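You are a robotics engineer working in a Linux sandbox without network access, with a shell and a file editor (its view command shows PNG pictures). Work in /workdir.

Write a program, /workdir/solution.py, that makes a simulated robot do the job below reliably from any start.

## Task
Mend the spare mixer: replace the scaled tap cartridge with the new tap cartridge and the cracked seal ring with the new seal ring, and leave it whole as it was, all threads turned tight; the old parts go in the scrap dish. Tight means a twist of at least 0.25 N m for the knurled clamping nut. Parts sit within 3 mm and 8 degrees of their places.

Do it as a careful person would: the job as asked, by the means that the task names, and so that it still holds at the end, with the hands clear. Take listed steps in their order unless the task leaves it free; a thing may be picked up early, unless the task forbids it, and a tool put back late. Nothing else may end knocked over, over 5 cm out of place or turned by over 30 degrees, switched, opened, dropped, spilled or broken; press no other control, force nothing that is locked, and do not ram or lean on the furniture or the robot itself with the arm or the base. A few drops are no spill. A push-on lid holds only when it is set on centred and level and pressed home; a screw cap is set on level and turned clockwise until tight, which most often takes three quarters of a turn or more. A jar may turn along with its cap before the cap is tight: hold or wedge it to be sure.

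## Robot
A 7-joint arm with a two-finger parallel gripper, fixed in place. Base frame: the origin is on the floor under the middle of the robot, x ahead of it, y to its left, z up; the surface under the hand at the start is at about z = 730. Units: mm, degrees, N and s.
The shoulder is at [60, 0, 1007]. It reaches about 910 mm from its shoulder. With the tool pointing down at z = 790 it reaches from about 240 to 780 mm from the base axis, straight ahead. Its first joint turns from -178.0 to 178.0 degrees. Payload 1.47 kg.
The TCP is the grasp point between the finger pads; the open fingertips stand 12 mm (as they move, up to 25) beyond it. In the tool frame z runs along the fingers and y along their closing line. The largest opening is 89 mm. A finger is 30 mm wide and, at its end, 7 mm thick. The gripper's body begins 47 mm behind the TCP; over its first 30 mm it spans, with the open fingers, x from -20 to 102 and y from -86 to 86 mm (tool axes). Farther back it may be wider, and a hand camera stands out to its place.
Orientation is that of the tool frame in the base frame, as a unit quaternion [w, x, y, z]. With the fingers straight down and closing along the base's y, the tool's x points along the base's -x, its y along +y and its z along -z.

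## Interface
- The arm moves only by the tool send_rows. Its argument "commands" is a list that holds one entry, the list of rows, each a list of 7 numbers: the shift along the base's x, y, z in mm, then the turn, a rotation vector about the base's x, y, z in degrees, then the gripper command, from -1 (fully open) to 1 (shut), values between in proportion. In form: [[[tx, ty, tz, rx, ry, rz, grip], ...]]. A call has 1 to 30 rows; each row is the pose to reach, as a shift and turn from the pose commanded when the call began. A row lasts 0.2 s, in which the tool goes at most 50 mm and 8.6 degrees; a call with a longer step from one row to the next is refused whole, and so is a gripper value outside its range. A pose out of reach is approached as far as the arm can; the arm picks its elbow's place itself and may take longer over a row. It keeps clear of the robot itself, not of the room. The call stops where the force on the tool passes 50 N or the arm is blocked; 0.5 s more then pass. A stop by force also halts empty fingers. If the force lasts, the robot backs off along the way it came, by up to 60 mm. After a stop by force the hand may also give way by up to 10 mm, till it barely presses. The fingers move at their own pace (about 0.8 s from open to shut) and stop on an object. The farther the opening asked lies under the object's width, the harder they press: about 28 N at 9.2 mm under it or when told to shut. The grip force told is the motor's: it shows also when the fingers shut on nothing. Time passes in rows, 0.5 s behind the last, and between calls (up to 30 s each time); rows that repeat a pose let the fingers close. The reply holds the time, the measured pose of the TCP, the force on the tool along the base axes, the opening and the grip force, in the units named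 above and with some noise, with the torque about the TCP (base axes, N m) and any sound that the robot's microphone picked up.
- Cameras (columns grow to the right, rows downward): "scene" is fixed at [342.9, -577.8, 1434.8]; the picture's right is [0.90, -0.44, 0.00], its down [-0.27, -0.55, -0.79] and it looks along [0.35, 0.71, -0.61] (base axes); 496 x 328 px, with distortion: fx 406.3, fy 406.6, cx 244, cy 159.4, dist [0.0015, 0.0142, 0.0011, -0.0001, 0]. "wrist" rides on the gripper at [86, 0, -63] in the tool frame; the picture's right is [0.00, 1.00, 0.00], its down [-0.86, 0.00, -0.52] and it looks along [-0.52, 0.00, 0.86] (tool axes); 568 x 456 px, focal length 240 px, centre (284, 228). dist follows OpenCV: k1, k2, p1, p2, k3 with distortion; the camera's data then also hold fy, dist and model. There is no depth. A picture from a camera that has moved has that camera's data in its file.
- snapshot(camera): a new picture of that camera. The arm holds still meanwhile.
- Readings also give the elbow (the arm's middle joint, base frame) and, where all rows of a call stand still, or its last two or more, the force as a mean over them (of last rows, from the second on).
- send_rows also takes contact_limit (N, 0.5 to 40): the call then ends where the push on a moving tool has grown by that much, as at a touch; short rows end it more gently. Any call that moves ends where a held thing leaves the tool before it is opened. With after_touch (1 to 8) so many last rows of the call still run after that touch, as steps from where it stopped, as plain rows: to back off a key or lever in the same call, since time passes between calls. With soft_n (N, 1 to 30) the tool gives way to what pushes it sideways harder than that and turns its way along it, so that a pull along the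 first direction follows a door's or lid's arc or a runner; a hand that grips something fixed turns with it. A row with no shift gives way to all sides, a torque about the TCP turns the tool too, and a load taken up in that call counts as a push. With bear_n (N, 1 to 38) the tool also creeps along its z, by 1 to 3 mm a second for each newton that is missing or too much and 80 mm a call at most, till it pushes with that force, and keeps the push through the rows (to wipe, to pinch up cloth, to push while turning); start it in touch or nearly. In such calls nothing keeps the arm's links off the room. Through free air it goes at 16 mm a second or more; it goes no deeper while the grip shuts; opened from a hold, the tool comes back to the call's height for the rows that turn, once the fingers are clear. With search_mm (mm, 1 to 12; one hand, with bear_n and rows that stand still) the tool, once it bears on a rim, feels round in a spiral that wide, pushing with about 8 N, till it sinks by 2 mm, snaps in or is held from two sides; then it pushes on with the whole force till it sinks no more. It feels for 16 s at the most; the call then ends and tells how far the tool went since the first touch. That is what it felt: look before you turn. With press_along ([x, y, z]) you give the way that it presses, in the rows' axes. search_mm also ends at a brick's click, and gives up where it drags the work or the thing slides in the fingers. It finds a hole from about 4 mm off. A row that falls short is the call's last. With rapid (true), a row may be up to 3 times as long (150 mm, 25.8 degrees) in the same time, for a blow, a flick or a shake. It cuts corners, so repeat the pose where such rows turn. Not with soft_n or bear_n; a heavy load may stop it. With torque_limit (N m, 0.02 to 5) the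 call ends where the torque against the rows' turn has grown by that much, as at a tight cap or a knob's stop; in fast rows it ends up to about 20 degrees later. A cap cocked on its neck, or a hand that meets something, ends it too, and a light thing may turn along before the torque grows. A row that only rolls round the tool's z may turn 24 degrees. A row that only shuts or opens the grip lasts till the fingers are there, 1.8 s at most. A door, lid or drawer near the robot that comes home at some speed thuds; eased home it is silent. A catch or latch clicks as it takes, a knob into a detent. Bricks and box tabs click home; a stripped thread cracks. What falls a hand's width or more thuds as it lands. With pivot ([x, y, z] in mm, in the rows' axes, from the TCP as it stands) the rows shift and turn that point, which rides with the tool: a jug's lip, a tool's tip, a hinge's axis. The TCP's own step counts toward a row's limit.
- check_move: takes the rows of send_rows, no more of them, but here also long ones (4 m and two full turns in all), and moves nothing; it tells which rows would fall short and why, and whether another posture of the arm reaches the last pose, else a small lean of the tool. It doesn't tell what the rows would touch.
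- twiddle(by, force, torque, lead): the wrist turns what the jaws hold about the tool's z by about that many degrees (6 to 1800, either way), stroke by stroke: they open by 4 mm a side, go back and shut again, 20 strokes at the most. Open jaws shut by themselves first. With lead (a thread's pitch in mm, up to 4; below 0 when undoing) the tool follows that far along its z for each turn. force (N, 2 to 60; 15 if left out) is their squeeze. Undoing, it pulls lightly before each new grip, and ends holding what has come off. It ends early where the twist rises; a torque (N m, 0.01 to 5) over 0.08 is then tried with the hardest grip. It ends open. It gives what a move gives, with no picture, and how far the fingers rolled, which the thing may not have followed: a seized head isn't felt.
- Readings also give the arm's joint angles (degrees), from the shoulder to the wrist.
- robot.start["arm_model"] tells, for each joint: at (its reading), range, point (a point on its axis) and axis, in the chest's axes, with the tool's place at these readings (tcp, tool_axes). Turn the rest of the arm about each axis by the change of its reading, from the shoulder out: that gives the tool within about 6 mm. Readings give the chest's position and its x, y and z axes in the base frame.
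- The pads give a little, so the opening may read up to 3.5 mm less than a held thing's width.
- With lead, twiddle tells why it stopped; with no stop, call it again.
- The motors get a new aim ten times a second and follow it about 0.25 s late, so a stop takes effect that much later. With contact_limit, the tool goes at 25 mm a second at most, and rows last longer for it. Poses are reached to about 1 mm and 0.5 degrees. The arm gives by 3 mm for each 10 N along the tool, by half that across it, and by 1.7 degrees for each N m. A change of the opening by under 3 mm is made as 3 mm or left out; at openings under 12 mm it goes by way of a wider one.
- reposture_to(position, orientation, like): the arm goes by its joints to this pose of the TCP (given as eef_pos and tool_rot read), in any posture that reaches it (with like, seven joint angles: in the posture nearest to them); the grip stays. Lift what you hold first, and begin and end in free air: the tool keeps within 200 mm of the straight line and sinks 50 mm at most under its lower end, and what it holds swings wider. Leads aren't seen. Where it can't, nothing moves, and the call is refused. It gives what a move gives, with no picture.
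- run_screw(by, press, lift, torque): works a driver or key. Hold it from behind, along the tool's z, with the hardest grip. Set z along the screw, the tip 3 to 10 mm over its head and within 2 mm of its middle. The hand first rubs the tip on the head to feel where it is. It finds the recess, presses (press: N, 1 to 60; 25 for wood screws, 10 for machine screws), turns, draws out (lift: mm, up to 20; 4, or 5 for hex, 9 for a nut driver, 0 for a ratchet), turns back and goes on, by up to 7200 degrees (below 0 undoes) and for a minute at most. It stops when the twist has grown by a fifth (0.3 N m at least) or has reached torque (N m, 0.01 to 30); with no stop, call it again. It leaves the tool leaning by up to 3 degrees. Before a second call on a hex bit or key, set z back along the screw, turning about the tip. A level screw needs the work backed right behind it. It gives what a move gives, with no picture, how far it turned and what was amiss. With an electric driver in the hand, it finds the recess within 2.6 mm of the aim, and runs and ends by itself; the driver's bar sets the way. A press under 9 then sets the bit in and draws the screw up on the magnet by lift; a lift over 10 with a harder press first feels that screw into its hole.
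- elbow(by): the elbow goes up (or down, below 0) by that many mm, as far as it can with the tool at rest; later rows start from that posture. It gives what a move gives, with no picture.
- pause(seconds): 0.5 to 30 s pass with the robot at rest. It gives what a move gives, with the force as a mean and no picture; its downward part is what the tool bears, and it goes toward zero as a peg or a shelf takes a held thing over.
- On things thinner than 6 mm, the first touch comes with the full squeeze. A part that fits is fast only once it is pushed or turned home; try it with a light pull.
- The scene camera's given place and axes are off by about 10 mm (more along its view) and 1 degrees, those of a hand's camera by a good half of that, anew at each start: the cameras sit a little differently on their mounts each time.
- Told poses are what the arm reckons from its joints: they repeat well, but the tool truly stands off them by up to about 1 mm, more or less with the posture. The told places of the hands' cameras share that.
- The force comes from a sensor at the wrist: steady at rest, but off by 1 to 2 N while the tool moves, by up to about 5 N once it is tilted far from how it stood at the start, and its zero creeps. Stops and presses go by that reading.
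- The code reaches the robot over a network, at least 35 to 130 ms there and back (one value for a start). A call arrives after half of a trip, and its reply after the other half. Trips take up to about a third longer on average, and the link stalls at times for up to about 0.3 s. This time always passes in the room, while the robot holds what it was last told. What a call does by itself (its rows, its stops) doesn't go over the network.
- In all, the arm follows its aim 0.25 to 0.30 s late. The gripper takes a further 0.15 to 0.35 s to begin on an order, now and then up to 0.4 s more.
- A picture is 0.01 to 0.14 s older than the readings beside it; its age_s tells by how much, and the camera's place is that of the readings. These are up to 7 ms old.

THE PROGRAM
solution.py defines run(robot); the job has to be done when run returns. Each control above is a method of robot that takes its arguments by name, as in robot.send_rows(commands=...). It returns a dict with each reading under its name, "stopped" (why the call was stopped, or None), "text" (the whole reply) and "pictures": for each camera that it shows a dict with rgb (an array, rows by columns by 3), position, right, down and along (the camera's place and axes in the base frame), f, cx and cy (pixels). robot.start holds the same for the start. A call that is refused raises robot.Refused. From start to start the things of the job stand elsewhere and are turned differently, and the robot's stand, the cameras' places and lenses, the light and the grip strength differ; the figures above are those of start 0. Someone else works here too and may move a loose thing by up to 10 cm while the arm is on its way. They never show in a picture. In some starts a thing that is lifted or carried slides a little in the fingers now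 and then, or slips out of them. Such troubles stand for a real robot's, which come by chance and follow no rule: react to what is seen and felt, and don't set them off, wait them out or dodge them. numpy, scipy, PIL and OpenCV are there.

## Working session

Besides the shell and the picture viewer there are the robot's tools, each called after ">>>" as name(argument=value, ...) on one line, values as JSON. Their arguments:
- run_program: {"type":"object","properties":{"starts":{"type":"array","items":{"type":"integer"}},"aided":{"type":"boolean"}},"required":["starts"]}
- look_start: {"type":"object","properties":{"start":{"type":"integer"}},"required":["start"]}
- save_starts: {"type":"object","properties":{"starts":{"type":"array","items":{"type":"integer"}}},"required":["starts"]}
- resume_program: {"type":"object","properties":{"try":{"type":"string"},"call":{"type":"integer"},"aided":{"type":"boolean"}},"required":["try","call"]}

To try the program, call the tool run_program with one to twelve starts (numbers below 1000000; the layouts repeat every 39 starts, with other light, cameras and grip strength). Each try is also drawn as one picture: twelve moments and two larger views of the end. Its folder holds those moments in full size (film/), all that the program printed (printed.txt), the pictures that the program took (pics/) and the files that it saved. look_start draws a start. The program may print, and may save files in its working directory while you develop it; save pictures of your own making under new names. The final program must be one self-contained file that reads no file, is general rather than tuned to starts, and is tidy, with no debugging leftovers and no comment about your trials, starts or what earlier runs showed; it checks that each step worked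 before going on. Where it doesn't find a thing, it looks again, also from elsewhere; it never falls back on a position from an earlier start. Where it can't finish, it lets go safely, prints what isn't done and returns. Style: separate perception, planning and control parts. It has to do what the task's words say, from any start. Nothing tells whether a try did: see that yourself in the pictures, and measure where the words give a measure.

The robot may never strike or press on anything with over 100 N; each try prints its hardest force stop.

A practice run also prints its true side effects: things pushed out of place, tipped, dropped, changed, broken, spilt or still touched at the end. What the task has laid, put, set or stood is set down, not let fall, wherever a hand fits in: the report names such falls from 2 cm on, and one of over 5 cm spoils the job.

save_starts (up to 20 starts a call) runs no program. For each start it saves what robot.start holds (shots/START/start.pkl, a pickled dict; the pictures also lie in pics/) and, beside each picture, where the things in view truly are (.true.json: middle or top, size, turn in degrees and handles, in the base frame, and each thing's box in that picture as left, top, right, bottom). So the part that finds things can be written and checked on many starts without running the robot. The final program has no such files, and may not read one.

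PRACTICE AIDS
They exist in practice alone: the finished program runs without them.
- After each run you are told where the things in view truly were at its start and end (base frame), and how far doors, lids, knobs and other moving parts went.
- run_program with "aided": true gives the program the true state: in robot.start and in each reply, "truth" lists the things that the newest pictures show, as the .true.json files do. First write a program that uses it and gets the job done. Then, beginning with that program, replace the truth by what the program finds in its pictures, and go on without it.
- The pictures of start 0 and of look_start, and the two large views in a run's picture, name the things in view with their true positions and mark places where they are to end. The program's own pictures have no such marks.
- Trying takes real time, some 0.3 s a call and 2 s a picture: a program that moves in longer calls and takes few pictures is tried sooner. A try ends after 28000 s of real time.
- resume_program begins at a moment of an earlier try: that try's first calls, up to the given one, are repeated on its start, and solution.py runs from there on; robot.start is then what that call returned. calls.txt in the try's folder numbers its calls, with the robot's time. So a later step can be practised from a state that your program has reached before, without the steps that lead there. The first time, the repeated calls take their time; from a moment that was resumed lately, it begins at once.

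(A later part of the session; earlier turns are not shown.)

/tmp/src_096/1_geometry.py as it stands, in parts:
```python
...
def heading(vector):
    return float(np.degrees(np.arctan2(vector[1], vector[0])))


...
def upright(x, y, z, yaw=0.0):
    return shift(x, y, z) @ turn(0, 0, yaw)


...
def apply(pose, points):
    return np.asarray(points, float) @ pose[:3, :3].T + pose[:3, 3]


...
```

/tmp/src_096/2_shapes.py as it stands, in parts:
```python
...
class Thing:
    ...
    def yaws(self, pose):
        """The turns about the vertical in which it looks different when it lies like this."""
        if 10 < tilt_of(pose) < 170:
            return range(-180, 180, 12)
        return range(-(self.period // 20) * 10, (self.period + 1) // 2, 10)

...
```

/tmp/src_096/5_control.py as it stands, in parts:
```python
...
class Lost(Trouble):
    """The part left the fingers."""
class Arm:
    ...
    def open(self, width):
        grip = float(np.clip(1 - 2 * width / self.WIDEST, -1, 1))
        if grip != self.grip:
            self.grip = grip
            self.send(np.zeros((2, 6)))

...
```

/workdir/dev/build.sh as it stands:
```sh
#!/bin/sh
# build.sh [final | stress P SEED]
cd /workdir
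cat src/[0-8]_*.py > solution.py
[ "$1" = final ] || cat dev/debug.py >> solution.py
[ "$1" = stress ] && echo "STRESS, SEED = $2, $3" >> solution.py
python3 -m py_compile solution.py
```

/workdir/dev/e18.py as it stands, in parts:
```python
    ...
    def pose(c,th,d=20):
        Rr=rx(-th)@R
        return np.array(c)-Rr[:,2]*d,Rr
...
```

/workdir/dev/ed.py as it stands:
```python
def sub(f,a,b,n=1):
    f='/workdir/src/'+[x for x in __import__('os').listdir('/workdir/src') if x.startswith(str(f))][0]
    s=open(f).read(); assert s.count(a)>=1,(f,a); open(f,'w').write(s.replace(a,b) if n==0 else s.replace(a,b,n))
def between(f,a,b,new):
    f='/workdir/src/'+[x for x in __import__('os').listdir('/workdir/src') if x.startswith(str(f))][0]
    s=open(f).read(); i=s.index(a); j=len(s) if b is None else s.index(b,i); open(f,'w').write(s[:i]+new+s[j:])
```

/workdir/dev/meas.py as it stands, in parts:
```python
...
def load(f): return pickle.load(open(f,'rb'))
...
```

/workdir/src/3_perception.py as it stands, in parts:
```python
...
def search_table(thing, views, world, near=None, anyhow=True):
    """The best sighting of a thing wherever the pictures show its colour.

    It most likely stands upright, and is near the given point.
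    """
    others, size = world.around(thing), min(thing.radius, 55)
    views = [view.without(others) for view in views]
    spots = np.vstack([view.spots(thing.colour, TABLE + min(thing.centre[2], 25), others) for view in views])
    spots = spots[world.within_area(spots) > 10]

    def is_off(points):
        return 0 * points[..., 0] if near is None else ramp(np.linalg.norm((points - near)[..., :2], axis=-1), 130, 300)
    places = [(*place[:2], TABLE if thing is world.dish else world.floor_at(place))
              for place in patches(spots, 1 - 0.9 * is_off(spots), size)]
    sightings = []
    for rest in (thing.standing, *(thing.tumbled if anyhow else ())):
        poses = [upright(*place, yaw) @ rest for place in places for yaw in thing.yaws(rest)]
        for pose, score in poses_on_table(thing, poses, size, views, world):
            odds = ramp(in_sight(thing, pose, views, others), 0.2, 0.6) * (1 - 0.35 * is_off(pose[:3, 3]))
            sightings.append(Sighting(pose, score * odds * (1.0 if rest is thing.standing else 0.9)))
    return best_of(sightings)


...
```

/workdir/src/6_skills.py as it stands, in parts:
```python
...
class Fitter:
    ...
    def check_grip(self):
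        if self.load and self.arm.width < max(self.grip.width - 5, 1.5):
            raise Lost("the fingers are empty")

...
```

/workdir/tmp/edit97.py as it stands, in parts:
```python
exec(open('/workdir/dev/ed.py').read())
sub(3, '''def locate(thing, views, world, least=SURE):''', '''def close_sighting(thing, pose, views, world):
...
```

View /workdir/runs/099_start211/film.png

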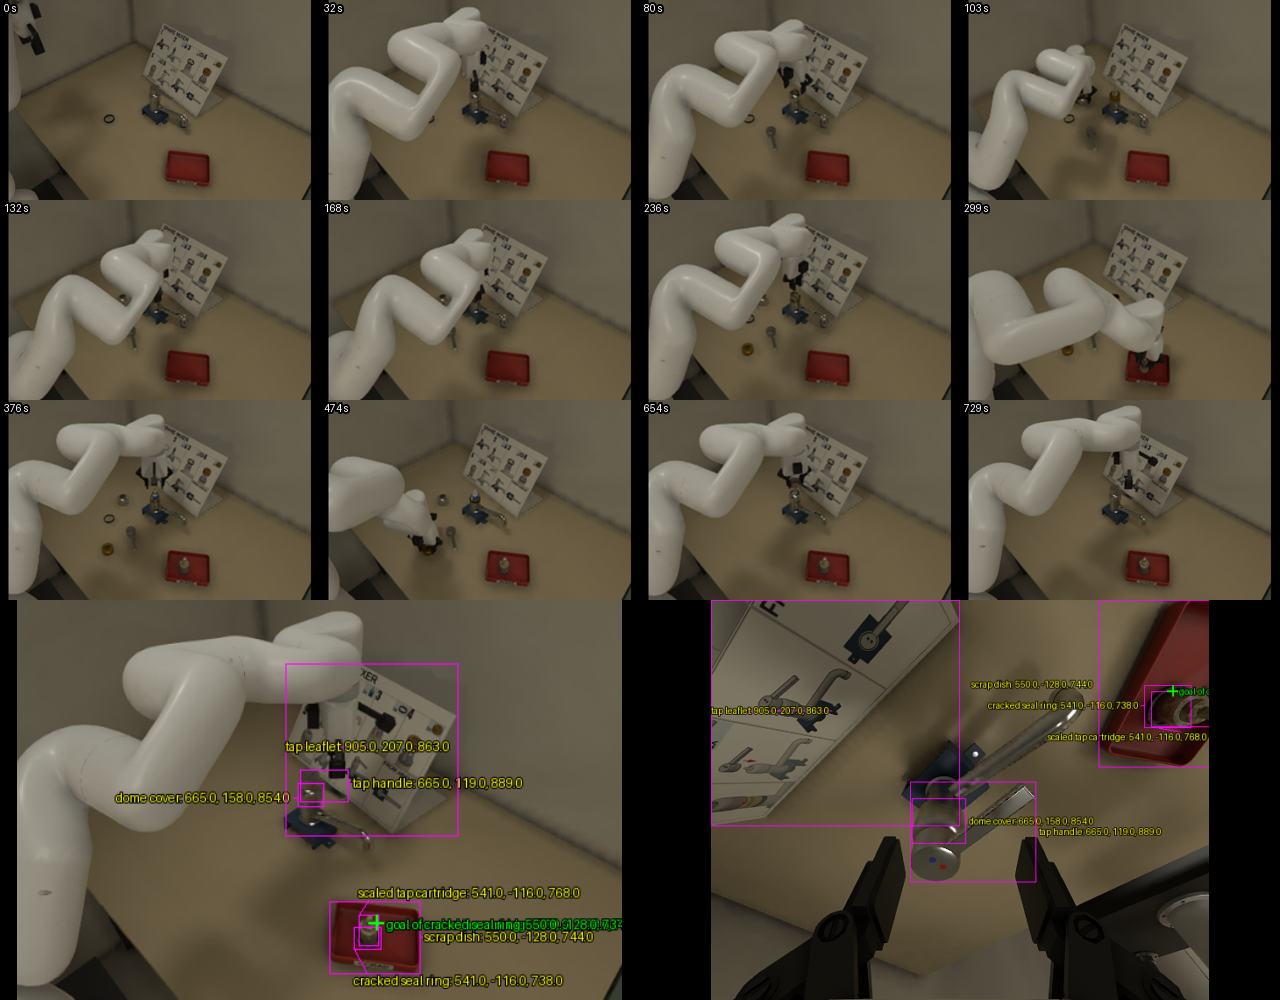

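View /workdir/runs/099_start214/film.png

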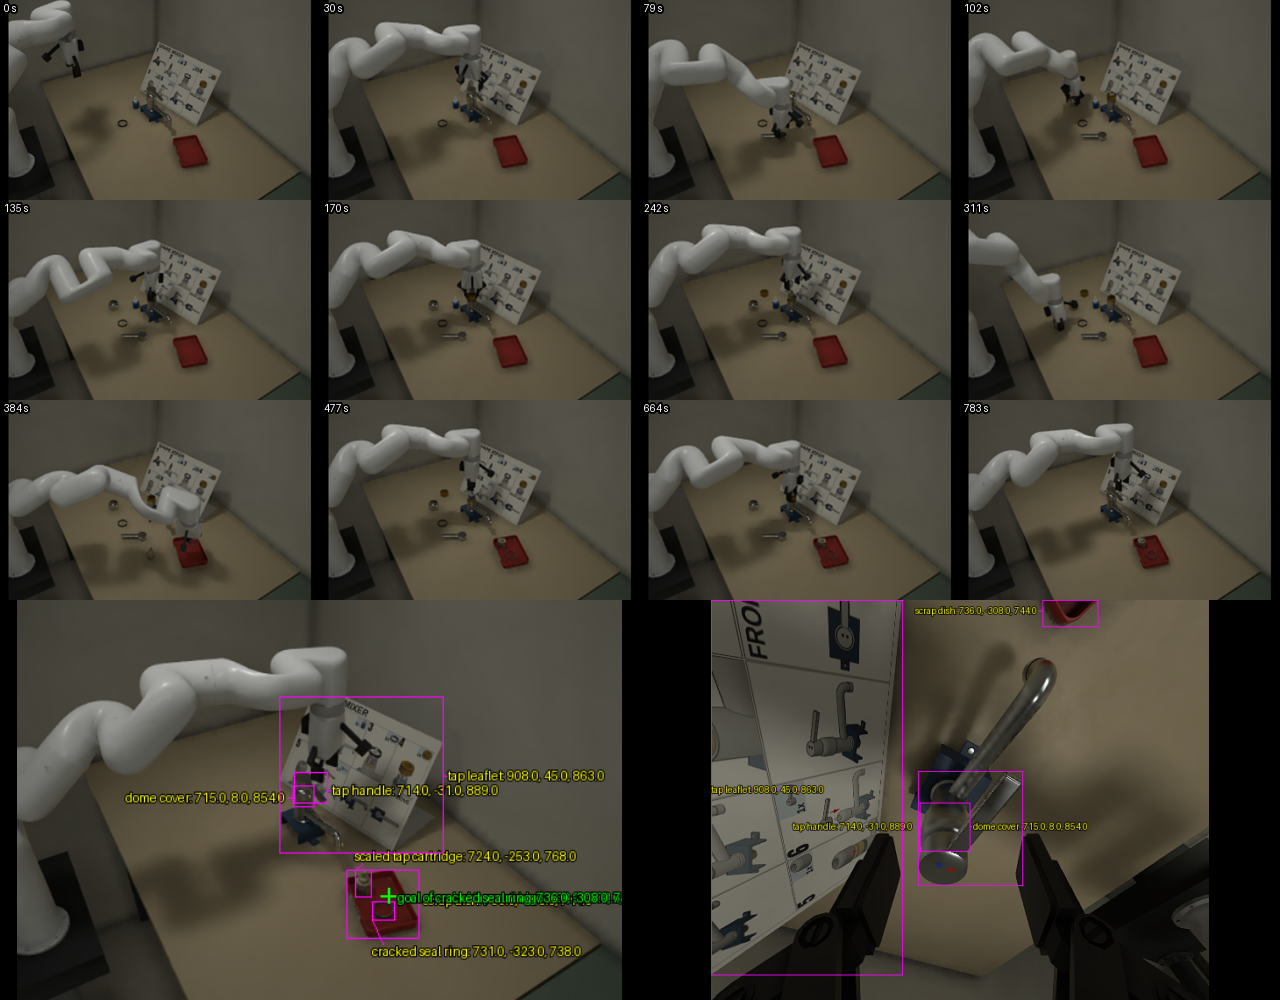

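```bash
cd /workdir; grep snapshot runs/099_start214/calls.txt | awk '{printf "%s(%d) ", $1, $2}'; echo; echo; grep snapshot runs/099_start211/calls.txt | awk '{printf "%s(%d) ", $1, $2}' | tail -c 260
```

```text
2(2) 5(10) 7(18) 9(21) 11(24) 14(30) 24(66) 30(77) 38(100) 44(112) 82(203) 88(213) 99(236) 101(241) 110(269) 116(279) 118(283) 120(287) 132(316) 134(320) 137(328) 143(342) 149(354) 152(369) 159(385) 167(397) 170(406) 178(422) 184(433) 186(440) 188(445) 195(462) 203(484) 209(496) 215(512) 217(517) 231(549) 233(554) 242(573) 248(585) 283(684) 289(698) 298(730) 304(744) 311(763) 314(767) 316(771) 318(774) 320(779) 322(782) 

34(322) 136(326) 138(331) 141(340) 144(349) 149(363) 157(388) 163(401) 169(417) 171(421) 183(445) 185(450) 194(468) 200(480) 236(575) 242(588) 251(616) 257(628) 269(659) 275(669) 277(671) 279(677) 285(688) 292(710) 294(712) 296(717) 298(721) 300(726) 302(729) 
```

>>> run_program(starts=[216,217,218,219,220,221,222,223,224,225,226,227])

```text
start 216: the program ran to its end; ended at 744 s after 298 calls; force stops 0; side effects: none; picture: runs/100_start216/film.png
truly, at the start (base frame, mm): new tap cartridge middle [678.0, 256.0, 764.0], turned -91.0 degrees; new seal ring middle [588.0, 128.0, 734.0], turned -146.0 degrees; dome cover middle [665.0, 108.0, 854.0], turned -90.0 degrees; tap handle middle [665.0, 69.0, 889.0], turned -90.0 degrees; scrap dish top [566.0, -169.0, 734.0], turned -119.0 degrees
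truly, at the end (base frame, mm): dome cover middle [665.0, 108.0, 854.0], turned -89.0 degrees; tap handle middle [664.0, 69.0, 889.0], turned -91.0 degrees; scaled tap cartridge middle [556.0, -182.0, 768.0], turned -119.0 degrees; cracked seal ring middle [556.0, -182.0, 738.0], turned -120.0 degrees; scrap dish top [566.0, -169.0, 734.0], turned -119.0 degrees; tap leaflet middle [874.0, 12.0, 863.0], turned -97.0 degrees; scrap dish middle [566.0, -169.0, 744.0], turned -119.0 degrees
Setback while trying to undo the clamping nut: the part slipped out of the fingers.
The mixer is mended.

start 217: the program ran to its end; ended at 673 s after 269 calls; force stops 0; side effects: none; picture: runs/100_start217/film.png
truly, at the start (base frame, mm): new tap cartridge middle [565.0, -42.0, 764.0], turned 8.0 degrees; new seal ring middle [684.0, -108.0, 734.0], turned 150.0 degrees; dome cover middle [715.0, 58.0, 854.0], turned -90.0 degrees; tap handle middle [715.0, 19.0, 889.0], turned -90.0 degrees; scrap dish top [696.0, -257.0, 734.0], turned -91.0 degrees
truly, at the end (base frame, mm): dome cover middle [715.0, 58.0, 854.0], turned -89.0 degrees; tap handle middle [715.0, 19.0, 889.0], turned -90.0 degrees; scaled tap cartridge middle [697.0, -272.0, 768.0], turned 150.0 degrees; cracked seal ring middle [697.0, -272.0, 738.0], turned 147.0 degrees; scrap dish top [696.0, -257.0, 734.0], turned -91.0 degrees; tap leaflet middle [961.0, 40.0, 863.0], turned -84.0 degrees; scrap dish middle [696.0, -257.0, 744.0], turned -91.0 degrees
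The mixer is mended.

start 218: the program ran to its end; ended at 701 s after 279 calls; force stops 0; side effects: none; picture: runs/100_start218/film.png
truly, at the start (base frame, mm): new tap cartridge middle [616.0, 309.0, 764.0], turned 61.0 degrees; new seal ring middle [469.0, 280.0, 734.0], turned -79.0 degrees; dome cover middle [615.0, 158.0, 854.0], turned -90.0 degrees; tap handle middle [615.0, 119.0, 889.0], turned -90.0 degrees; scrap dish top [552.0, -47.0, 734.0], turned -73.0 degrees; scrap dish middle [552.0, -47.0, 744.0], turned -73.0 degrees
truly, at the end (base frame, mm): dome cover middle [615.0, 158.0, 854.0], turned -92.0 degrees; tap handle middle [615.0, 119.0, 889.0], turned -90.0 degrees; scaled tap cartridge middle [558.0, -60.0, 768.0], turned 138.0 degrees; cracked seal ring middle [558.0, -60.0, 738.0], turned 141.0 degrees; scrap dish top [552.0, -47.0, 734.0], turned -73.0 degrees; tap leaflet middle [840.0, 170.0, 863.0], turned -90.0 degrees; scrap dish middle [552.0, -47.0, 744.0], turned -73.0 degrees
The mixer is mended.

start 219: the program ran to its end; ended at 749 s after 287 calls; force stops 0; side effects: none; picture: runs/100_start219/film.png
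truly, at the start (base frame, mm): new tap cartridge middle [459.0, 102.0, 764.0], turned 127.0 degrees; new seal ring middle [555.0, 231.0, 734.0], turned 136.0 degrees; dome cover middle [615.0, 7.0, 854.0], turned -90.0 degrees; tap handle middle [615.0, -32.0, 889.0], turned -90.0 degrees; scrap dish top [616.0, -257.0, 734.0], turned -78.0 degrees
truly, at the end (base frame, mm): dome cover middle [615.0, 7.0, 854.0], turned -92.0 degrees; tap handle middle [614.0, -31.0, 889.0], turned -91.0 degrees; scaled tap cartridge middle [619.0, -270.0, 768.0], turned 132.0 degrees; cracked seal ring middle [619.0, -269.0, 738.0], turned 133.0 degrees; scrap dish top [616.0, -257.0, 734.0], turned -78.0 degrees; tap leaflet middle [804.0, 75.0, 863.0], turned -100.0 degrees; scrap dish middle [616.0, -257.0, 744.0], turned -78.0 degrees
Setback while trying to press the handle on: the part slipped out of the fingers.
The mixer is mended.

start 220: the program ran to its end; ended at 768 s after 302 calls; force stops 0; side effects: none; picture: runs/100_start220/film.png
truly, at the start (base frame, mm): new tap cartridge middle [716.0, 85.0, 764.0], turned -133.0 degrees; new seal ring middle [608.0, 111.0, 734.0], turned -93.0 degrees; dome cover middle [615.0, -42.0, 854.0], turned -90.0 degrees; tap handle middle [615.0, -81.0, 889.0], turned -90.0 degrees; scrap dish top [489.0, -301.0, 734.0], turned -100.0 degrees
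truly, at the end (base frame, mm): dome cover middle [615.0, -42.0, 854.0], turned -92.0 degrees; tap handle middle [615.0, -81.0, 889.0], turned -90.0 degrees; scaled tap cartridge middle [487.0, -302.0, 768.0], turned -129.0 degrees; cracked seal ring middle [487.0, -302.0, 738.0], turned -130.0 degrees; scrap dish top [489.0, -301.0, 734.0], turned -100.0 degrees; tap leaflet middle [875.0, -67.0, 863.0], turned -88.0 degrees; scrap dish middle [489.0, -301.0, 744.0], turned -100.0 degrees
Setback while trying to fit the new ring: the fingers did not get hold of the new ring.
The mixer is mended.

start 221: the program ran to its end; ended at 678 s after 271 calls; force stops 0; side effects: none; picture: runs/100_start221/film.png
truly, at the start (base frame, mm): new tap cartridge middle [607.0, 269.0, 764.0], turned 46.0 degrees; new seal ring middle [752.0, 167.0, 734.0], turned 146.0 degrees; dome cover middle [615.0, 7.0, 854.0], turned -90.0 degrees; tap handle middle [615.0, -32.0, 889.0], turned -90.0 degrees; scrap dish top [617.0, -253.0, 734.0], turned -130.0 degrees
truly, at the end (base frame, mm): dome cover middle [615.0, 7.0, 854.0], turned -88.0 degrees; tap handle middle [614.0, -31.0, 889.0], turned -91.0 degrees; scaled tap cartridge middle [609.0, -264.0, 768.0], turned 141.0 degrees; cracked seal ring middle [609.0, -264.0, 738.0], turned 139.0 degrees; scrap dish top [617.0, -253.0, 734.0], turned -130.0 degrees; tap leaflet middle [854.0, -112.0, 863.0], turned -95.0 degrees; scrap dish middle [617.0, -253.0, 744.0], turned -130.0 degrees
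The mixer is mended.

start 222: the program ran to its end; ended at 740 s after 296 calls; force stops 0; side effects: none; picture: runs/100_start222/film.png
truly, at the start (base frame, mm): new tap cartridge middle [686.0, -3.0, 764.0], turned -124.0 degrees; new seal ring middle [481.0, 153.0, 734.0], turned -21.0 degrees; dome cover middle [615.0, 58.0, 854.0], turned -90.0 degrees; tap handle middle [615.0, 19.0, 889.0], turned -90.0 degrees; scrap dish top [503.0, -219.0, 734.0], turned -94.0 degrees; scrap dish middle [503.0, -219.0, 744.0], turned -94.0 degrees
truly, at the end (base frame, mm): dome cover middle [615.0, 58.0, 854.0], turned -149.0 degrees; tap handle middle [615.0, 19.0, 889.0], turned -90.0 degrees; scaled tap cartridge middle [502.0, -234.0, 768.0], turned -122.0 degrees; cracked seal ring middle [502.0, -234.0, 738.0], turned -121.0 degrees; scrap dish top [503.0, -219.0, 734.0], turned -94.0 degrees; tap leaflet middle [851.0, 104.0, 863.0], turned -92.0 degrees; scrap dish middle [503.0, -219.0, 744.0], turned -94.0 degrees
Setback while trying to press the dome cover on: the part slipped out of the fingers.
The mixer is mended.

start 223: the program ran to its end; ended at 720 s after 276 calls; force stops 0; side effects: none; picture: runs/100_start223/film.png
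truly, at the start (base frame, mm): new tap cartridge middle [694.0, 270.0, 764.0], turned 38.0 degrees; new seal ring middle [636.0, 6.0, 734.0], turned 111.0 degrees; dome cover middle [715.0, 58.0, 854.0], turned -90.0 degrees; tap handle middle [715.0, 19.0, 889.0], turned -90.0 degrees; scrap dish top [700.0, -193.0, 734.0], turned -127.0 degrees
truly, at the end (base frame, mm): dome cover middle [715.0, 58.0, 854.0], turned -89.0 degrees; tap handle middle [714.0, 19.0, 889.0], turned -91.0 degrees; scaled tap cartridge middle [692.0, -204.0, 768.0], turned 113.0 degrees; cracked seal ring middle [692.0, -204.0, 738.0], turned 116.0 degrees; scrap dish top [700.0, -193.0, 734.0], turned -127.0 degrees; tap leaflet middle [943.0, 14.0, 863.0], turned -82.0 degrees; scrap dish middle [700.0, -193.0, 744.0], turned -127.0 degrees
The mixer is mended.

start 224: the program ran to its end; ended at 768 s after 305 calls; force stops 0; side effects: none; picture: runs/100_start224/film.png
truly, at the start (base frame, mm): new tap cartridge middle [586.0, -108.0, 764.0], turned -120.0 degrees; new seal ring middle [465.0, 53.0, 734.0], turned 176.0 degrees; dome cover middle [665.0, 8.0, 854.0], turned -90.0 degrees; tap handle middle [665.0, -31.0, 889.0], turned -90.0 degrees; scrap dish top [655.0, -251.0, 734.0], turned -126.0 degrees
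truly, at the end (base frame, mm): dome cover middle [665.0, 8.0, 854.0], turned -88.0 degrees; tap handle middle [665.0, -31.0, 889.0], turned -90.0 degrees; scaled tap cartridge middle [646.0, -265.0, 768.0], turned -37.0 degrees; cracked seal ring middle [645.0, -265.0, 738.0], turned -39.0 degrees; scrap dish top [655.0, -251.0, 734.0], turned -126.0 degrees; tap leaflet middle [923.0, -61.0, 863.0], turned -89.0 degrees; scrap dish middle [655.0, -251.0, 744.0], turned -126.0 degrees
Setback while trying to screw the clamping nut tight: the fingers did not get hold of the clamping nut.
The mixer is mended.

start 225: the program ran to its end; ended at 830 s after 336 calls; force stops 0; side effects: none; picture: runs/100_start225/film.png
truly, at the start (base frame, mm): new tap cartridge middle [427.0, 128.0, 764.0], turned 115.0 degrees; new seal ring middle [706.0, -88.0, 734.0], turned -137.0 degrees; dome cover middle [615.0, -92.0, 854.0], turned -90.0 degrees; tap handle middle [615.0, -131.0, 889.0], turned -90.0 degrees; scrap dish top [618.0, -270.0, 734.0], turned -113.0 degrees
truly, at the end (base frame, mm): dome cover middle [615.0, -92.0, 854.0], turned 120.0 degrees; tap handle middle [614.0, -131.0, 889.0], turned -91.0 degrees; scaled tap cartridge middle [664.0, -236.0, 768.0], turned -84.0 degrees; cracked seal ring middle [628.0, -297.0, 738.0], turned -159.0 degrees; scrap dish top [626.0, -269.0, 734.0], turned -113.0 degrees; tap leaflet middle [869.0, -116.0, 863.0], turned -91.0 degrees; scrap dish middle [626.0, -269.0, 744.0], turned -113.0 degrees
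Setback while trying to press the dome cover on: the part slipped out of the fingers.
The mixer is mended.

start 226: the program ran to its end; ended at 674 s after 273 calls; force stops 0; side effects: none; picture: runs/100_start226/film.png
truly, at the start (base frame, mm): new tap cartridge middle [596.0, 93.0, 764.0], turned 15.0 degrees; new seal ring middle [652.0, 314.0, 734.0], turned -121.0 degrees; dome cover middle [665.0, 108.0, 854.0], turned -90.0 degrees; tap handle middle [665.0, 69.0, 889.0], turned -90.0 degrees; scrap dish top [630.0, -161.0, 734.0], turned -86.0 degrees
truly, at the end (base frame, mm): dome cover middle [665.0, 108.0, 854.0], turned -89.0 degrees; tap handle middle [665.0, 69.0, 889.0], turned -90.0 degrees; scaled tap cartridge middle [631.0, -173.0, 768.0], turned -147.0 degrees; cracked seal ring middle [631.0, -174.0, 738.0], turned -146.0 degrees; scrap dish top [630.0, -161.0, 734.0], turned -86.0 degrees; tap leaflet middle [848.0, 114.0, 863.0], turned -97.0 degrees; scrap dish middle [630.0, -161.0, 744.0], turned -86.0 degrees
The mixer is mended.

start 227: the program ran to its end; ended at 727 s after 299 calls; force stops 0; side effects: none; picture: runs/100_start227/film.png
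truly, at the start (base frame, mm): new tap cartridge middle [721.0, 53.0, 764.0], turned -54.0 degrees; new seal ring middle [756.0, 127.0, 734.0], turned -33.0 degrees; dome cover middle [665.0, 108.0, 854.0], turned -90.0 degrees; tap handle middle [665.0, 69.0, 889.0], turned -90.0 degrees; scrap dish top [634.0, -247.0, 734.0], turned -119.0 degrees
truly, at the end (base frame, mm): dome cover middle [665.0, 108.0, 854.0], turned -89.0 degrees; tap handle middle [665.0, 69.0, 889.0], turned -90.0 degrees; scaled tap cartridge middle [641.0, -236.0, 768.0], turned 2.0 degrees; cracked seal ring middle [641.0, -235.0, 738.0], turned 7.0 degrees; scrap dish top [634.0, -247.0, 734.0], turned -119.0 degrees; tap leaflet middle [909.0, 72.0, 863.0], turned -90.0 degrees; scrap dish middle [634.0, -247.0, 744.0], turned -119.0 degrees
The mixer is mended.
```

```bash
cd /workdir; cp solution.py /tmp/solution_100.py; rm -rf /tmp/src_100; cp -r src /tmp/src_100; grep -n "last_place" src/*.py dev/*.py | cut -c1-170; grep -n "^class Thing" -A42 src/2_shapes.py; sed -n 108,150p src/2_shapes.py
```

```text
src/2_shapes.py:191:        self.pose = self.last_place = None
src/2_shapes.py:276:        thing.pose, thing.last_place = pose, apply(pose, thing.centre)
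src/3_perception.py:430:        far = search_table(thing, views, world, thing.last_place, near.score < 0.3 or tilt_of(near.pose) > 30)
src/4_planning.py:160:    if thing.last_place is not None:
src/4_planning.py:162:            yield np.r_[thing.last_place[:2], TABLE + 20], 250, (bearing,)
src/6_skills.py:217:            away = part.last_place - thing.pose[:3, 3]
dev/exp.py:20:        if p is not None: t.pose=np.array(p); t.last_place=t.middle
171:class Thing:
172-    """Something on the table, with the pose that it is believed to have (None if unknown)."""
173-
174-    def __init__(self, name, shape, colour, face=(), grips=(), seat=None, period=360, tumbles=(), poised=()):
175-        """The face is a set of points that show the colour, and the seat is its height in the mixer.
176-
177-        Its outline repeats with the period as it turns.  The tumbles are the turns that lay it in
178-        the other ways in which it can rest.  It is put down in those on its way to standing, or
179-        better poised in a way from which it rolls on.
180-        """
181-        self.name, self.shape, self.colour, self.face = name, shape, colour, face
182-        self.grips, self.seat = grips, seat
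183-        self.skin = skin_of(shape, 8)
184-        self.centre = (self.skin.min(axis=0) + self.skin.max(axis=0)) / 2
185-        self.radius = float(np.linalg.norm(self.skin - self.centre, axis=1).max())
186-        self.round = all(isinstance(solid, Lathe) for solid in shape)
187-        self.period = 1 if self.round else period
188-        self.standing, *self.tumbled = (self.laid(turned) for turned in (np.eye(4), *tumbles))
189-        self.poised = [self.laid(turned) for turned in poised]
190-        self.rests = [self.standing, *self.poised, *self.tumbled]
191-        self.pose = self.last_place = None
192-
193-    def laid(self, turned):
194-        """Its pose over a point of the table when it is turned like this."""
195-        pose = turned @ shift(0, 0, -self.centre[2])
196-        return shift(0, 0, -apply(pose, self.skin)[:, 2].min()) @ pose
197-
198-    def yaws(self, pose):
199-        """The turns about the vertical in which it looks different when it lies like this."""
200-        if 10 < tilt_of(pose) < 170:
201-            return range(-180, 180, 12)
202-        return range(-(self.period // 20) * 10, (self.period + 1) // 2, 10)
203-
204-    @property
205-    def middle(self):
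206-        return apply(self.pose, self.centre)
207-
208-    @property
209-    def points(self):
210-        return apply(self.pose, self.skin)
211-
212-
213-def gaps(points, things, limit):


# How the fingers take a part: the opening in the hold and on the way in, the height over its
# underside of upright fingertips and of a slanting pinch, the hand's turns about its axis, the
# slants in which it can be fitted and those in which it can be moved at all, how far beside its
# axis the hand is, how near the fingers come to the floor, how steep their closing line may get,
# and the frame in the part for which all this holds.
SLANTS = (30, -30, 45, -45)
ANY_SLANT = tuple(range(-165, 181, 15))
Grip = namedtuple("Grip", "width opening tips pinch spins fitting moving aside floor askew frame",
                  defaults=((0,), ANY_SLANT, 0.0, 2.0, 0.35, np.eye(4)))
ALL_ROUND = tuple(range(0, 360, 15))
SIDES = (0, 90, 180, 270)


def within(span):
    """The hand's turns that bring the closing line so near to the part's y axis."""
    return tuple(spin for spin in ALL_ROUND if abs(wrap(2 * spin)) <= 2 * span)


def high_up(grip, tips):
    """A grip with the fingertips this high, which needs less room but serves only to move the part."""
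    return grip._replace(tips=tips, fitting=(), moving=(0,))


HANDLE_GRIP = Grip(44, 64, 3, 12, within(30))
SKIRT_GRIP = Grip(44, 60, 3, 8, ALL_ROUND, (), (180, 165, -165, 150, -150, 135, -135))
FACE_GRIPS = [Grip(25.2, 42, 26, 35, (0, 180), (), (0, 15, -15, 30, -30), askew=0.85,
                   frame=shift(0, 0, 12.7) @ turn(side, 0, 0) @ shift(0, 0, -21.9)) for side in (90, -90)]
DOME_GRIP = Grip(52.6, 72, 5.5, 16, ALL_ROUND)
NUT_GRIP = Grip(47, 64, 4.5, 12, ALL_ROUND)
BODY_GRIP = Grip(34.7, 54, 29, 24, tuple(spin + 90 for spin in within(45)))
STEM_GRIP = Grip(9.4, 26, 52, 59, SIDES, (0,), (0,))
ROUND_GRIP = Grip(47.4, 62, 1.5, 4, ALL_ROUND)
# An empty ring gives way, so it is taken by its wall.  A whole finger would wedge in its bore:
# the hand slants and dips only a corner in.
WALL_GRIP = Grip(5.6, 22, 0, 3, ALL_ROUND, (18, -18), (18, -18, *SLANTS), 20.7, 0.5)


# How a ring can rest round a standing cartridge: its tilt, how far aside and how high its middle is,
# and how readily that is believed.  It is hooked on the shoulder or the rib, lies on the mixer's
# neck, or lies on the floor.
Perch = namedtuple("Perch", "tilt aside height odds")
```

```bash
cd /workdir; sed -n 1,312p src/4_planning.py | grep -n "^def \|^[A-Z_, ]* = " ; grep -n "^def backed_off" -A14 src/4_planning.py; grep -n "^def clearance\|^def grasps\|^def best_goal\|^def hold_cost" -A30 src/4_planning.py | cut -d- -f2- | head -130
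```

```text
7:DOWN = np.diag([-1.0, 1.0, -1.0, 1.0])
8:UPPER_ARM, FOREARM, FOREARM_CRANK, WRIST_OFFSET, TOOL_LENGTH = 297.7, 351.2, 12.7, 76.0, 247.0
9:ROOMY = 15.0
10:CRUISE_HEIGHT = 80.0
11:RING_DEPTH, RING_DROP = 8.0, 6.0
12:SHUT_TIPS = lattice((-15, 0, 15), (-7, 7), (fingertip(0),))
21:def posture(tool):
37:def reachable(tool, slack=0.0):
44:def pulled_in(tool):
53:def lean_and_yaw(tool):
60:def lean_of(tool):
64:def line(start, end, roll=None, step=25.0, turning=8.0):
76:def hand_points(opening, load=()):
82:def clearance(tools, hand, things):
90:def lowest(tool, hand):
94:def raised(tool, z):
98:def way_out(tool, hand, things):
115:def route(start, roll, goal, hand, things):
138:def high_lookout(bearing, roll):
143:def low_lookout(tool, hand, things):
151:def over_stack(tool, load, world):
157:def hunting_grounds(thing, world):
170:def viewpoint(points, distance, mount, hand, things, cost):
192:def hand_on(grip, spin, pitch=0.0):
199:def holding_of(part, grip, tool):
210:def hold_of(part, grip, tool):
216:def kept_off_floor(tool, grip, floor):
225:def clears_floor(tool, hand, floor):
230:def backed_off(tool, part, opening):
236:def is_handy(tool, grip):
241:def strain(tool, room):
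247:def grasps(part, grip, pitches, world):
269:def room_for(tools, hand, things, world):
275:def transfer(part, goals, world):
293:def best_goal(part, grip, holding, goals, world, limit=np.inf):
312:def free_spots(part, world, rest):
230:def backed_off(tool, part, opening):
231-    """The pose along the tool's axis at which the fingertips are clear of the part."""
232-    nearest = apply(inverse(tool), part.points)[:, 2].min()
233-    return tool @ shift(0, 0, min(0.0, nearest - fingertip(opening) - 14))
234-
235-
236-def is_handy(tool, grip):
237-    """Whether the hand can work like this on the table: not too flat, and with its fingers side by side."""
238-    return lean_of(tool) < 66 and abs(tool[2, 1]) < grip.askew
239-
240-
241-def strain(tool, room):
242-    """A cost for a tool pose: little room, lean, a wrist rolled far, and an arm near its limits."""
243-    return (2 * max(0.0, 14 - room) + 10 * max(0.0, 4 - room) + 0.4 * lean_of(tool)
244-            + (posture(tool).roll / 60) ** 2 + 25 * (not reachable(tool)))
82:def clearance(tools, hand, things):
    """For each tool pose, the room between the things and the hand or the wrist."""
    points = np.vstack([apply(tool, hand) for tool in tools])
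    wrists = np.array([posture(tool).wrist for tool in tools])
    return np.minimum(gaps(points, things, 25).reshape(len(tools), -1).min(axis=1),
                      gaps(wrists, things, 90) - 65)


def lowest(tool, hand):
    return float(apply(tool, hand)[:, 2].min())


def raised(tool, z):
    return pulled_in(shift(0, 0, max(z - tool[2, 3], 0)) @ tool)


def way_out(tool, hand, things):
    """The pose, near this one, from which the hand can go straight up; None if it is shut in."""
    need = min(ROOMY, clearance([tool], hand, things)[0]) - 2
    shifts = [0 * UP, -50 * tool[:3, 2], -100 * tool[:3, 2] if lean_of(tool) > 5 else 0 * UP,
              *(3 * UP + reach * level(angle) for reach in (20, 50, 100) for angle in range(0, 360, 30))]
    best = None, min(need, 2.0)
    for vector in shifts:
        free = shift(vector) @ tool
        path = line(tool, free, step=10) + line(free, raised(free, TABLE + 260), step=15)
        room = clearance(path, hand, things).min()
        if room > best[1] and reachable(free, 1.0):
            if room >= need:
                return free
            best = free, room
    return best[0]
-
247:def grasps(part, grip, pitches, world):
    """The tool poses that can take the part as it lies, each with its cost, best first."""
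    fixed = world.on_mixer(part)
    floor = world.floor_at(part.middle)
    things = world.known(*world.stack()) if fixed else world.known(part)
    hand, closing, options = hand_points(grip.opening), hand_points(grip.width + 3), []
    for spin, pitch in itertools.product(grip.spins, pitches):
        holding = hand_on(grip, spin, pitch)
        ideal = part.pose @ (kept_off_floor(holding, grip, 0) if is_handy(holding, grip) else holding)
        if not is_handy(ideal, grip):
            continue
        tool = kept_off_floor(ideal, grip, floor)
        entry = backed_off(tool, part, grip.opening)
        if (tool[2, 3] - ideal[2, 3] < 16 and clears_floor(tool, hand, floor)
                and reachable(tool, 0.6) and reachable(entry, 0.8)
                and (grip.aside or gaps(apply(tool, closing), [part], 1).min() > 0)):
            room = room_for(line(entry, tool, step=20) + [entry], hand, things, world)
            if room > 1.5:
                options.append((strain(tool, room) + 200 * abs(tool[2, 1]) + 30 * world.misses_at(tool), tool))
    return sorted(options, key=lambda option: option[0])


def room_for(tools, hand, things, world):
    """The least clearance at these poses, where the dish's floor counts as a floor."""
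    lift = shift(0, 0, 0 if world.within_dish(tools[0][:3, 3]) < -20 else 6)
    return clearance([lift @ tool for tool in tools], hand, things).min()


def transfer(part, goals, world):
    """The best way to take the part and bring it to one of the goals, which come with their costs.

-
293:def best_goal(part, grip, holding, goals, world, limit=np.inf):
    """Of the goals, the one that is best reached with the tool so posed in the part's frame."""
    hand, best, tried = hand_points(grip.opening), (limit, None), 0
    for cost, goal in goals:
        tool = goal @ holding
        if cost >= best[0] or tried > 40:
            break
        if (is_handy(tool, grip) and cost + strain(tool, ROOMY) < best[0] and reachable(tool, 0.3)
                and reachable(shift(0, 0, 45) @ tool, 0.6)
                and clears_floor(tool, hand, world.floor_at(goal[:3, 3]))):
            tried += 1
            things = world.known(part, *(world.stack() if goal[2, 3] > TABLE + 80 else ()))
            room = room_for([tool, tool @ shift(0, 0, -30), shift(0, 0, 30) @ tool], hand, things, world)
            cost += strain(tool, room) + 30 * world.misses_at(tool)
            if room > 4 and cost < best[0]:
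                best = cost, goal
    return best


def free_spots(part, world, rest):
    """Poses for the part on the open table, each with its cost, best first.

    On its side, it lies so that the hand can lean over its top to stand it up.
    """
    mixer = world.mixer.pose[:3, 3]
    places = mixer + grid(400, 25)
    reach = np.linalg.norm((places - SHOULDER_AT)[:, :2], axis=1)
    things = world.known(part)
    room = np.minimum(gaps(places + 20 * UP, things, 120), gaps(places + 100 * UP, things, 120))
    costs = 0.1 * np.linalg.norm(places - mixer, axis=1) + 0.4 * (100 - room).clip(0)
    costs += 0.5 * (reach - 520).clip(0) * (tilt_of(rest) > 30)
```

```bash
cd /workdir; python3 - <<'EOF'
exec(open('/workdir/dev/ed.py').read())
sub(2,'''        self.pose = self.last_place = None
''','''        self.pose, self.last_place, self.last_yaw = None, None, 0.0
''')
sub(2,'''        thing.pose, thing.last_place = pose, apply(pose, thing.centre)
''','''        thing.pose, thing.last_place, thing.last_yaw = pose, apply(pose, thing.centre), heading(pose[:3, 0])
''')
sub(3,'''    It most likely stands upright, and is near the given point.
''','''    It most likely stands upright and is near the given point; where its turn does not show, it has kept it.
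''')
sub(3,'''        poses = [upright(*place, yaw) @ rest for place in places for yaw in thing.yaws(rest)]
''','''        poses = [upright(*place, thing.last_yaw + yaw) @ rest for place in places for yaw in thing.yaws(rest)]
''')
EOF
dev/build.sh; sed -n 90,140p dev/debug.py | cut -c1-220
```

```text
wrapf('ring_is_seated', lambda r, t, *a: say('ring seated', r, [(n[:3], np.array(x['centre']), x['tilt']) for n, x in DBG['truth'].items() if 'ring' in n and x['centre'][2] > 800]))
wrapf('keyed_pose', lambda r, t, c, views, o: say('rib %.2f at %.0f' % (r.score, heading(r.pose[:3, 0])), len(views)))
wrapf('shoving', lambda r, t, *a: say('shoving', r and (r[1][:3, 3], (r[-1] - r[1])[:3, 3], round(lean_of(r[1]))), '%.1fs' % t))
wrapf('transfer', lambda r, t, *a: say('transfer', None if r is None else f"w {r[0].width} lean {lean_of(r[1]):.0f} roll {posture(r[1]).roll:.0f}", '%.1fs' % t))
trace(Fitter, 'survey', lambda s, r: say('mixer', s.world.mixer.pose[:3, 3], '%.1f' % heading(s.world.mixer.pose[:3, 0]), 'mount', s.camera.mount[:3, 3]))
trace(Fitter, 'grasp', lambda s, r, *a: say(' held w', s.arm.width, s.arm.tool[:3, 3], 'lean %.0f j7 %.0f/%.0f' % (lean_of(s.arm.tool), s.arm.roll, posture(s.arm.tool).roll)))
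trace(Fitter, 'find_rib', lambda s, r, c: say(' rib', versus(c, c.pose)))
trace(Fitter, 'lower_onto', lambda s, r, tool, *a: say(' lowered', r, (s.arm.tool - tool)[:3, 3]))
for n in ('take', 'put', 'found_on_cartridge', 'found_by_mixer', 'lead_down', 'review', 'set_on', 'let_go', 'hop_down', 'shove'): trace(Fitter, n)
trace(Fitter, 'key_in', lambda s, r, *a: say(' keyed', (s.arm.tool - a[0])[:3, 3]))
trace(Fitter, 'confirmed', lambda s, r, t, seen: seen and (say(' confirmed', r, '/'.join(SC), versus(t, t.pose if r else None)), SC.clear()), before=False)
trace(Job, 'handle_offset', lambda s, r: say(' offset %.1f' % r, versus(s.world.handle, s.world.handle.pose)))
wrapf('handle_near', lambda r, t, h, p, *a: say('lever %.2f turned %.1f' % (r.score, heading((inverse(p) @ r.pose)[:3, 0]))))
trace(Job, 'tighten', lambda s, r: say(' turned', round(r)))
trace(Arm, 'untwist', lambda s, r: say(' joints', s.joints))
for n in ('go', 'find'): trace(Fitter, n, before=False)
for n in ('take_off', 'take_out_old_parts', 'scrap_old_parts', 'insert', 'fit_ring', 'fit_nut', 'press_on', 'check_dish', 'check_mixer', 'stand_back', 'shift_aside', 'scrap'): trace(Job, n)
_init = Job.__init__
def init(self, robot):
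    DBG['job'] = self; _init(self, robot)
Job.__init__ = init
_run = run
def run(robot):
    try: _run(Spy(robot))
    except SystemExit: print('Not done: CAP')
    except Exception: print('CRASH', traceback.format_exc()[-600:]); say('CRASH', traceback.format_exc())
    import resource
    say('cpu %.0f s, mem %.0f MB' % (time.process_time() - DBG['t0'], resource.getrusage(resource.RUSAGE_SELF).ru_maxrss / 1024))
```

>>> run_program(starts=[214,225,175,186], aided=true)

```text
start 214: the program ran to its end; ended at 778 s after 316 calls; force stops 0; side effects: none; picture: runs/101_start214/film.png
truly, at the start (base frame, mm): new tap cartridge middle [673.0, 102.0, 764.0], turned 74.0 degrees; new seal ring middle [552.0, 19.0, 734.0], turned 45.0 degrees; dome cover middle [715.0, 8.0, 854.0], turned -90.0 degrees; tap handle middle [715.0, -31.0, 889.0], turned -90.0 degrees; scrap dish top [733.0, -305.0, 734.0], turned -108.0 degrees
truly, at the end (base frame, mm): dome cover middle [715.0, 8.0, 854.0], turned -89.0 degrees; tap handle middle [714.0, -31.0, 889.0], turned -91.0 degrees; scaled tap cartridge middle [724.0, -253.0, 768.0], turned -142.0 degrees; cracked seal ring middle [729.0, -320.0, 738.0], turned 130.0 degrees; scrap dish top [734.0, -305.0, 734.0], turned -108.0 degrees; tap leaflet middle [908.0, 45.0, 863.0], turned -75.0 degrees; scrap dish middle [734.0, -305.0, 744.0], turned -108.0 degrees
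The mixer is mended.

start 225: the program ran to its end; ended at 945 s after 376 calls; force stops 0; side effects: none; picture: runs/101_start225/film.png
truly, at the start (base frame, mm): new tap cartridge middle [427.0, 128.0, 764.0], turned 115.0 degrees; new seal ring middle [706.0, -88.0, 734.0], turned -137.0 degrees; dome cover middle [615.0, -92.0, 854.0], turned -90.0 degrees; tap handle middle [615.0, -131.0, 889.0], turned -90.0 degrees; scrap dish top [618.0, -270.0, 734.0], turned -113.0 degrees
truly, at the end (base frame, mm): dome cover middle [615.0, -92.0, 854.0], turned -89.0 degrees; tap handle middle [614.0, -131.0, 889.0], turned -91.0 degrees; scaled tap cartridge middle [658.0, -237.0, 768.0], turned -118.0 degrees; cracked seal ring middle [608.0, -298.0, 738.0], turned 151.0 degrees; scrap dish top [619.0, -270.0, 734.0], turned -113.0 degrees; tap leaflet middle [869.0, -116.0, 863.0], turned -91.0 degrees; scrap dish middle [619.0, -270.0, 744.0], turned -113.0 degrees
Setback while trying to put the old parts in the scrap dish: the part slipped out of the fingers.
Setback while trying to put the old parts in the scrap dish: the fingers are empty.
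Setback while trying to fit the new cartridge: the part slipped out of the fingers.
The mixer is mended.

start 175: the program ran to its end; ended at 812 s after 331 calls; force stops 0; side effects: none; picture: runs/101_start175/film.png
truly, at the start (base frame, mm): new tap cartridge middle [673.0, 102.0, 764.0], turned 74.0 degrees; new seal ring middle [552.0, 19.0, 734.0], turned 45.0 degrees; dome cover middle [715.0, 8.0, 854.0], turned -90.0 degrees; tap handle middle [715.0, -31.0, 889.0], turned -90.0 degrees; scrap dish top [733.0, -305.0, 734.0], turned -108.0 degrees
truly, at the end (base frame, mm): dome cover middle [715.0, 8.0, 854.0], turned -89.0 degrees; tap handle middle [714.0, -31.0, 889.0], turned -91.0 degrees; scaled tap cartridge middle [723.0, -254.0, 768.0], turned -138.0 degrees; cracked seal ring middle [732.0, -322.0, 738.0], turned 125.0 degrees; scrap dish top [735.0, -307.0, 734.0], turned -108.0 degrees; tap leaflet middle [908.0, 45.0, 863.0], turned -75.0 degrees; scrap dish middle [735.0, -307.0, 744.0], turned -108.0 degrees
Setback while trying to fit the new ring: the part slipped out of the fingers.
The mixer is mended.

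start 186: the program ran to its end; ended at 967 s after 372 calls; force stops 0; side effects: none; picture: runs/101_start186/film.png
truly, at the start (base frame, mm): new tap cartridge middle [427.0, 128.0, 764.0], turned 115.0 degrees; new seal ring middle [706.0, -88.0, 734.0], turned -137.0 degrees; dome cover middle [615.0, -92.0, 854.0], turned -90.0 degrees; tap handle middle [615.0, -131.0, 889.0], turned -90.0 degrees; scrap dish top [618.0, -270.0, 734.0], turned -113.0 degrees
truly, at the end (base frame, mm): dome cover middle [615.0, -92.0, 854.0], turned -91.0 degrees; tap handle middle [615.0, -131.0, 889.0], turned -90.0 degrees; scaled tap cartridge middle [658.0, -238.0, 768.0], turned -44.0 degrees; cracked seal ring middle [607.0, -296.0, 738.0], turned -162.0 degrees; scrap dish top [619.0, -270.0, 734.0], turned -113.0 degrees; scrap dish middle [619.0, -270.0, 744.0], turned -113.0 degrees; tap leaflet middle [869.0, -116.0, 863.0], turned -91.0 degrees
Setback while trying to press the handle on: the part slipped out of the fingers.
The mixer is mended.
```

```bash
cd /workdir; python3 - <<'EOF'
import pickle
for s in (214,175,225,186):
    L=pickle.load(open(f'runs/101_start{s}/log.pkl','rb')); last=None; prev=0
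    for e in L:
        t=e['truth'].get('scrap dish')
        if t:
            c=(t.get('top') or t['centre'])[:2]
            if (c,t['yaw'])!=last: print(s,'between',prev,e['call'],c,t['yaw']); last=(c,t['yaw'])
            prev=e['call']
EOF
grep -v "\* elbow" runs/101_start175/trace.txt | awk '$1>=140 && $1<=182' | cut -c1-175; echo; grep -v "\* elbow" runs/101_start225/trace.txt | grep -B8 -A3 "fingers are empty" | cut -c1-175
```

```text
214 between 0 0 [733.0, -305.0] -108.0
214 between 158 164 [734.0, -305.0] -108.0
175 between 0 0 [733.0, -305.0] -108.0
175 between 153 159 [735.0, -307.0] -108.0
225 between 0 0 [618.0, -270.0] -113.0
225 between 172 179 [619.0, -270.0] -113.0
186 between 0 0 [618.0, -270.0] -113.0
186 between 155 161 [619.0, -270.0] -113.0
 140       * send_rows {'contact_limit': 3} [ 568.  -243.5  784.6] F [0.2 0.6 0.6] w 34.8 j 0 -30 -26 stopped in row 15: touch
 143      locate scaled cartridge [143] 0.42 [ 564.4 -242.8  764. ] yaw -118 tilt 0 | err [ 0.4 -0.8 -0. ] truth yaw -121 tilt 0 0.3s
 143  scrap_old_parts
 143   scrap cracked ring
 143    take cracked ring
 143     transfer w 5.6 lean 18 roll -3 7.3s
 146      locate cracked ring [146] 0.46 [438.2  81.8 733. ] yaw 177 tilt 0 | err [-0.8 -0.2 -1. ] truth yaw -91 tilt 0 0.1s
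 146     grasp cracked ring
 149      held w 5.6 [442.8  61.3 758.9] lean 18 j7 -11/-4
 150    put
 153     hold SLID [-2.5 -0.2 -1.4] 0.40 [ 730.  -318.5  815.7] yaw 45 tilt 2 | err [-1.  -0.5  0.7] truth yaw 128 tilt 2
 153      locate scrap dish [153] 0.43 [ 733.1 -305.7  743.7] yaw 72 tilt 0 | err [ 0.1 -0.7  0. ] truth yaw -108 tilt 0 0.2s
 156       * send_rows {'contact_limit': 3} [ 715.  -304.7  763.1] F [0.6 0.  0.3] w 5.6 j -15 -30 90 stopped in row 13: touch
 159      locate cracked ring [159] 0.58 [ 731.2 -321.9  738. ] yaw 44 tilt 0 | err [-0.8  0.1 -0. ] truth yaw 125 tilt 0 0.1s
 159  scrap_old_parts
 159   scrap scaled cartridge
 159    take scaled cartridge
 159     transfer w 34.7 lean 0 roll 3 0.3s
 162      locate scaled cartridge [162] 0.46 [ 564.2 -242.8  764. ] yaw -120 tilt 0 | err [ 0.2 -0.8 -0. ] truth yaw -121 tilt 0 0.3s
 162     grasp scaled cartridge
 165      held w 34.8 [ 564.8 -243.3  783.1] lean 0 j7 -9/4
 166    put
 168     hold kept 0.36 [ 713.1 -251.2  843.6] yaw -138 tilt 0 | err [ 0.1 -0.2 -0.4] truth yaw -138 tilt 0
 168      locate scrap dish [168] 0.55 [ 734.7 -306.6  743.7] yaw 72 tilt 0 | err [-0.3  0.4  0. ] truth yaw -108 tilt 0 0.1s
 171       * send_rows {'contact_limit': 3} [ 723.7 -255.3  787.2] F [0.2 0.1 0.7] w 34.8 j -11 -24 19 stopped in row 13: touch
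 174      locate scaled cartridge [174] 0.53 [ 722.3 -254.9  768. ] yaw -138 tilt 0 | err [-0.7 -0.9  0. ] truth yaw -138 tilt 0 0.3s
 174  scrap_old_parts
 174  insert new cartridge
 174   find_rib new cartridge
 176     locate new cartridge [176] 0.47 [672.9 101.8 764. ] yaw 74 tilt 0 | err [-0.1 -0.2 -0. ] truth yaw 74 tilt 0 0.3s
 176    locate new cartridge [176] 0.46 [672.9 101.8 764. ] yaw 73 tilt 0 | err [-0.1 -0.2 -0. ] truth yaw 74 tilt 0 0.3s
 176    rib 0.70 at 73 1
 176    rib [672.9 101.8 764. ] yaw 73 tilt 0 | err [-0.1 -0.2 -0. ] truth yaw 74 tilt 0
 176   take new cartridge
 176    transfer w 34.7 lean 0 roll -109 0.1s
 178     locate new cartridge [178] 0.46 [673.  102.1 764. ] yaw 75 tilt 0 | err [-0.   0.1 -0. ] truth yaw 74 tilt 0 0.3s
 178    grasp new cartridge
 180     held w 34.8 [671.8 102.7 783.4] lean 0 j7 -105/-109
 181   set_on

 189     transfer w 34.7 lean 0 roll -30 1.2s
 191      locate scaled cartridge [191] 0.33/0.32 [505.1  14.7 764. ] yaw -88 tilt 0 | err [ 0.1  0.7 -0. ] truth yaw -90 tilt 0 1.2s
 191     grasp scaled cartridge
 194      held w 34.4 [506.6  15.  783.2] lean 0 j7 -29/-30
 195    put
 197     hold kept 0.16 [ 657.2 -235.8  843.9] yaw -113 tilt 0 | err [0.2 1.2 3.9] truth yaw -117 tilt 0 BADEST
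 197      locate scrap dish [197] 0.37/0.35 [ 621.2 -269.4  743.7] yaw 67 tilt 0 | err [2.2 0.6 0. ] truth yaw -113 tilt 0 0.6s
 199       * send_rows {'contact_limit': 4} [ 659.6 -236.5  802.7] F [0.2 0.1 0.2] w 23.7 j -17 -6 -31 stopped in row 7: touch
 200     TROUBLE Lost the fingers are empty at [ 659.3 -236.1  814.7] w 23.7
 200  let_go
 202     * send_rows {'contact_limit': 3} [ 659.6 -236.4  802.8] F [0.  0.  0.1] w 23.7 j -17 -6 -31 stopped in row 7: touch
 204  scrap_old_parts
```

```bash
cd /workdir; python3 - <<'EOF'
exec(open('/workdir/dev/ed.py').read())
sub(6,'raise Lost("the fingers are empty")','raise Lost("the fingers have lost their hold")')
EOF
dev/build.sh stress 0.12 41
```

```text
(no output)
```

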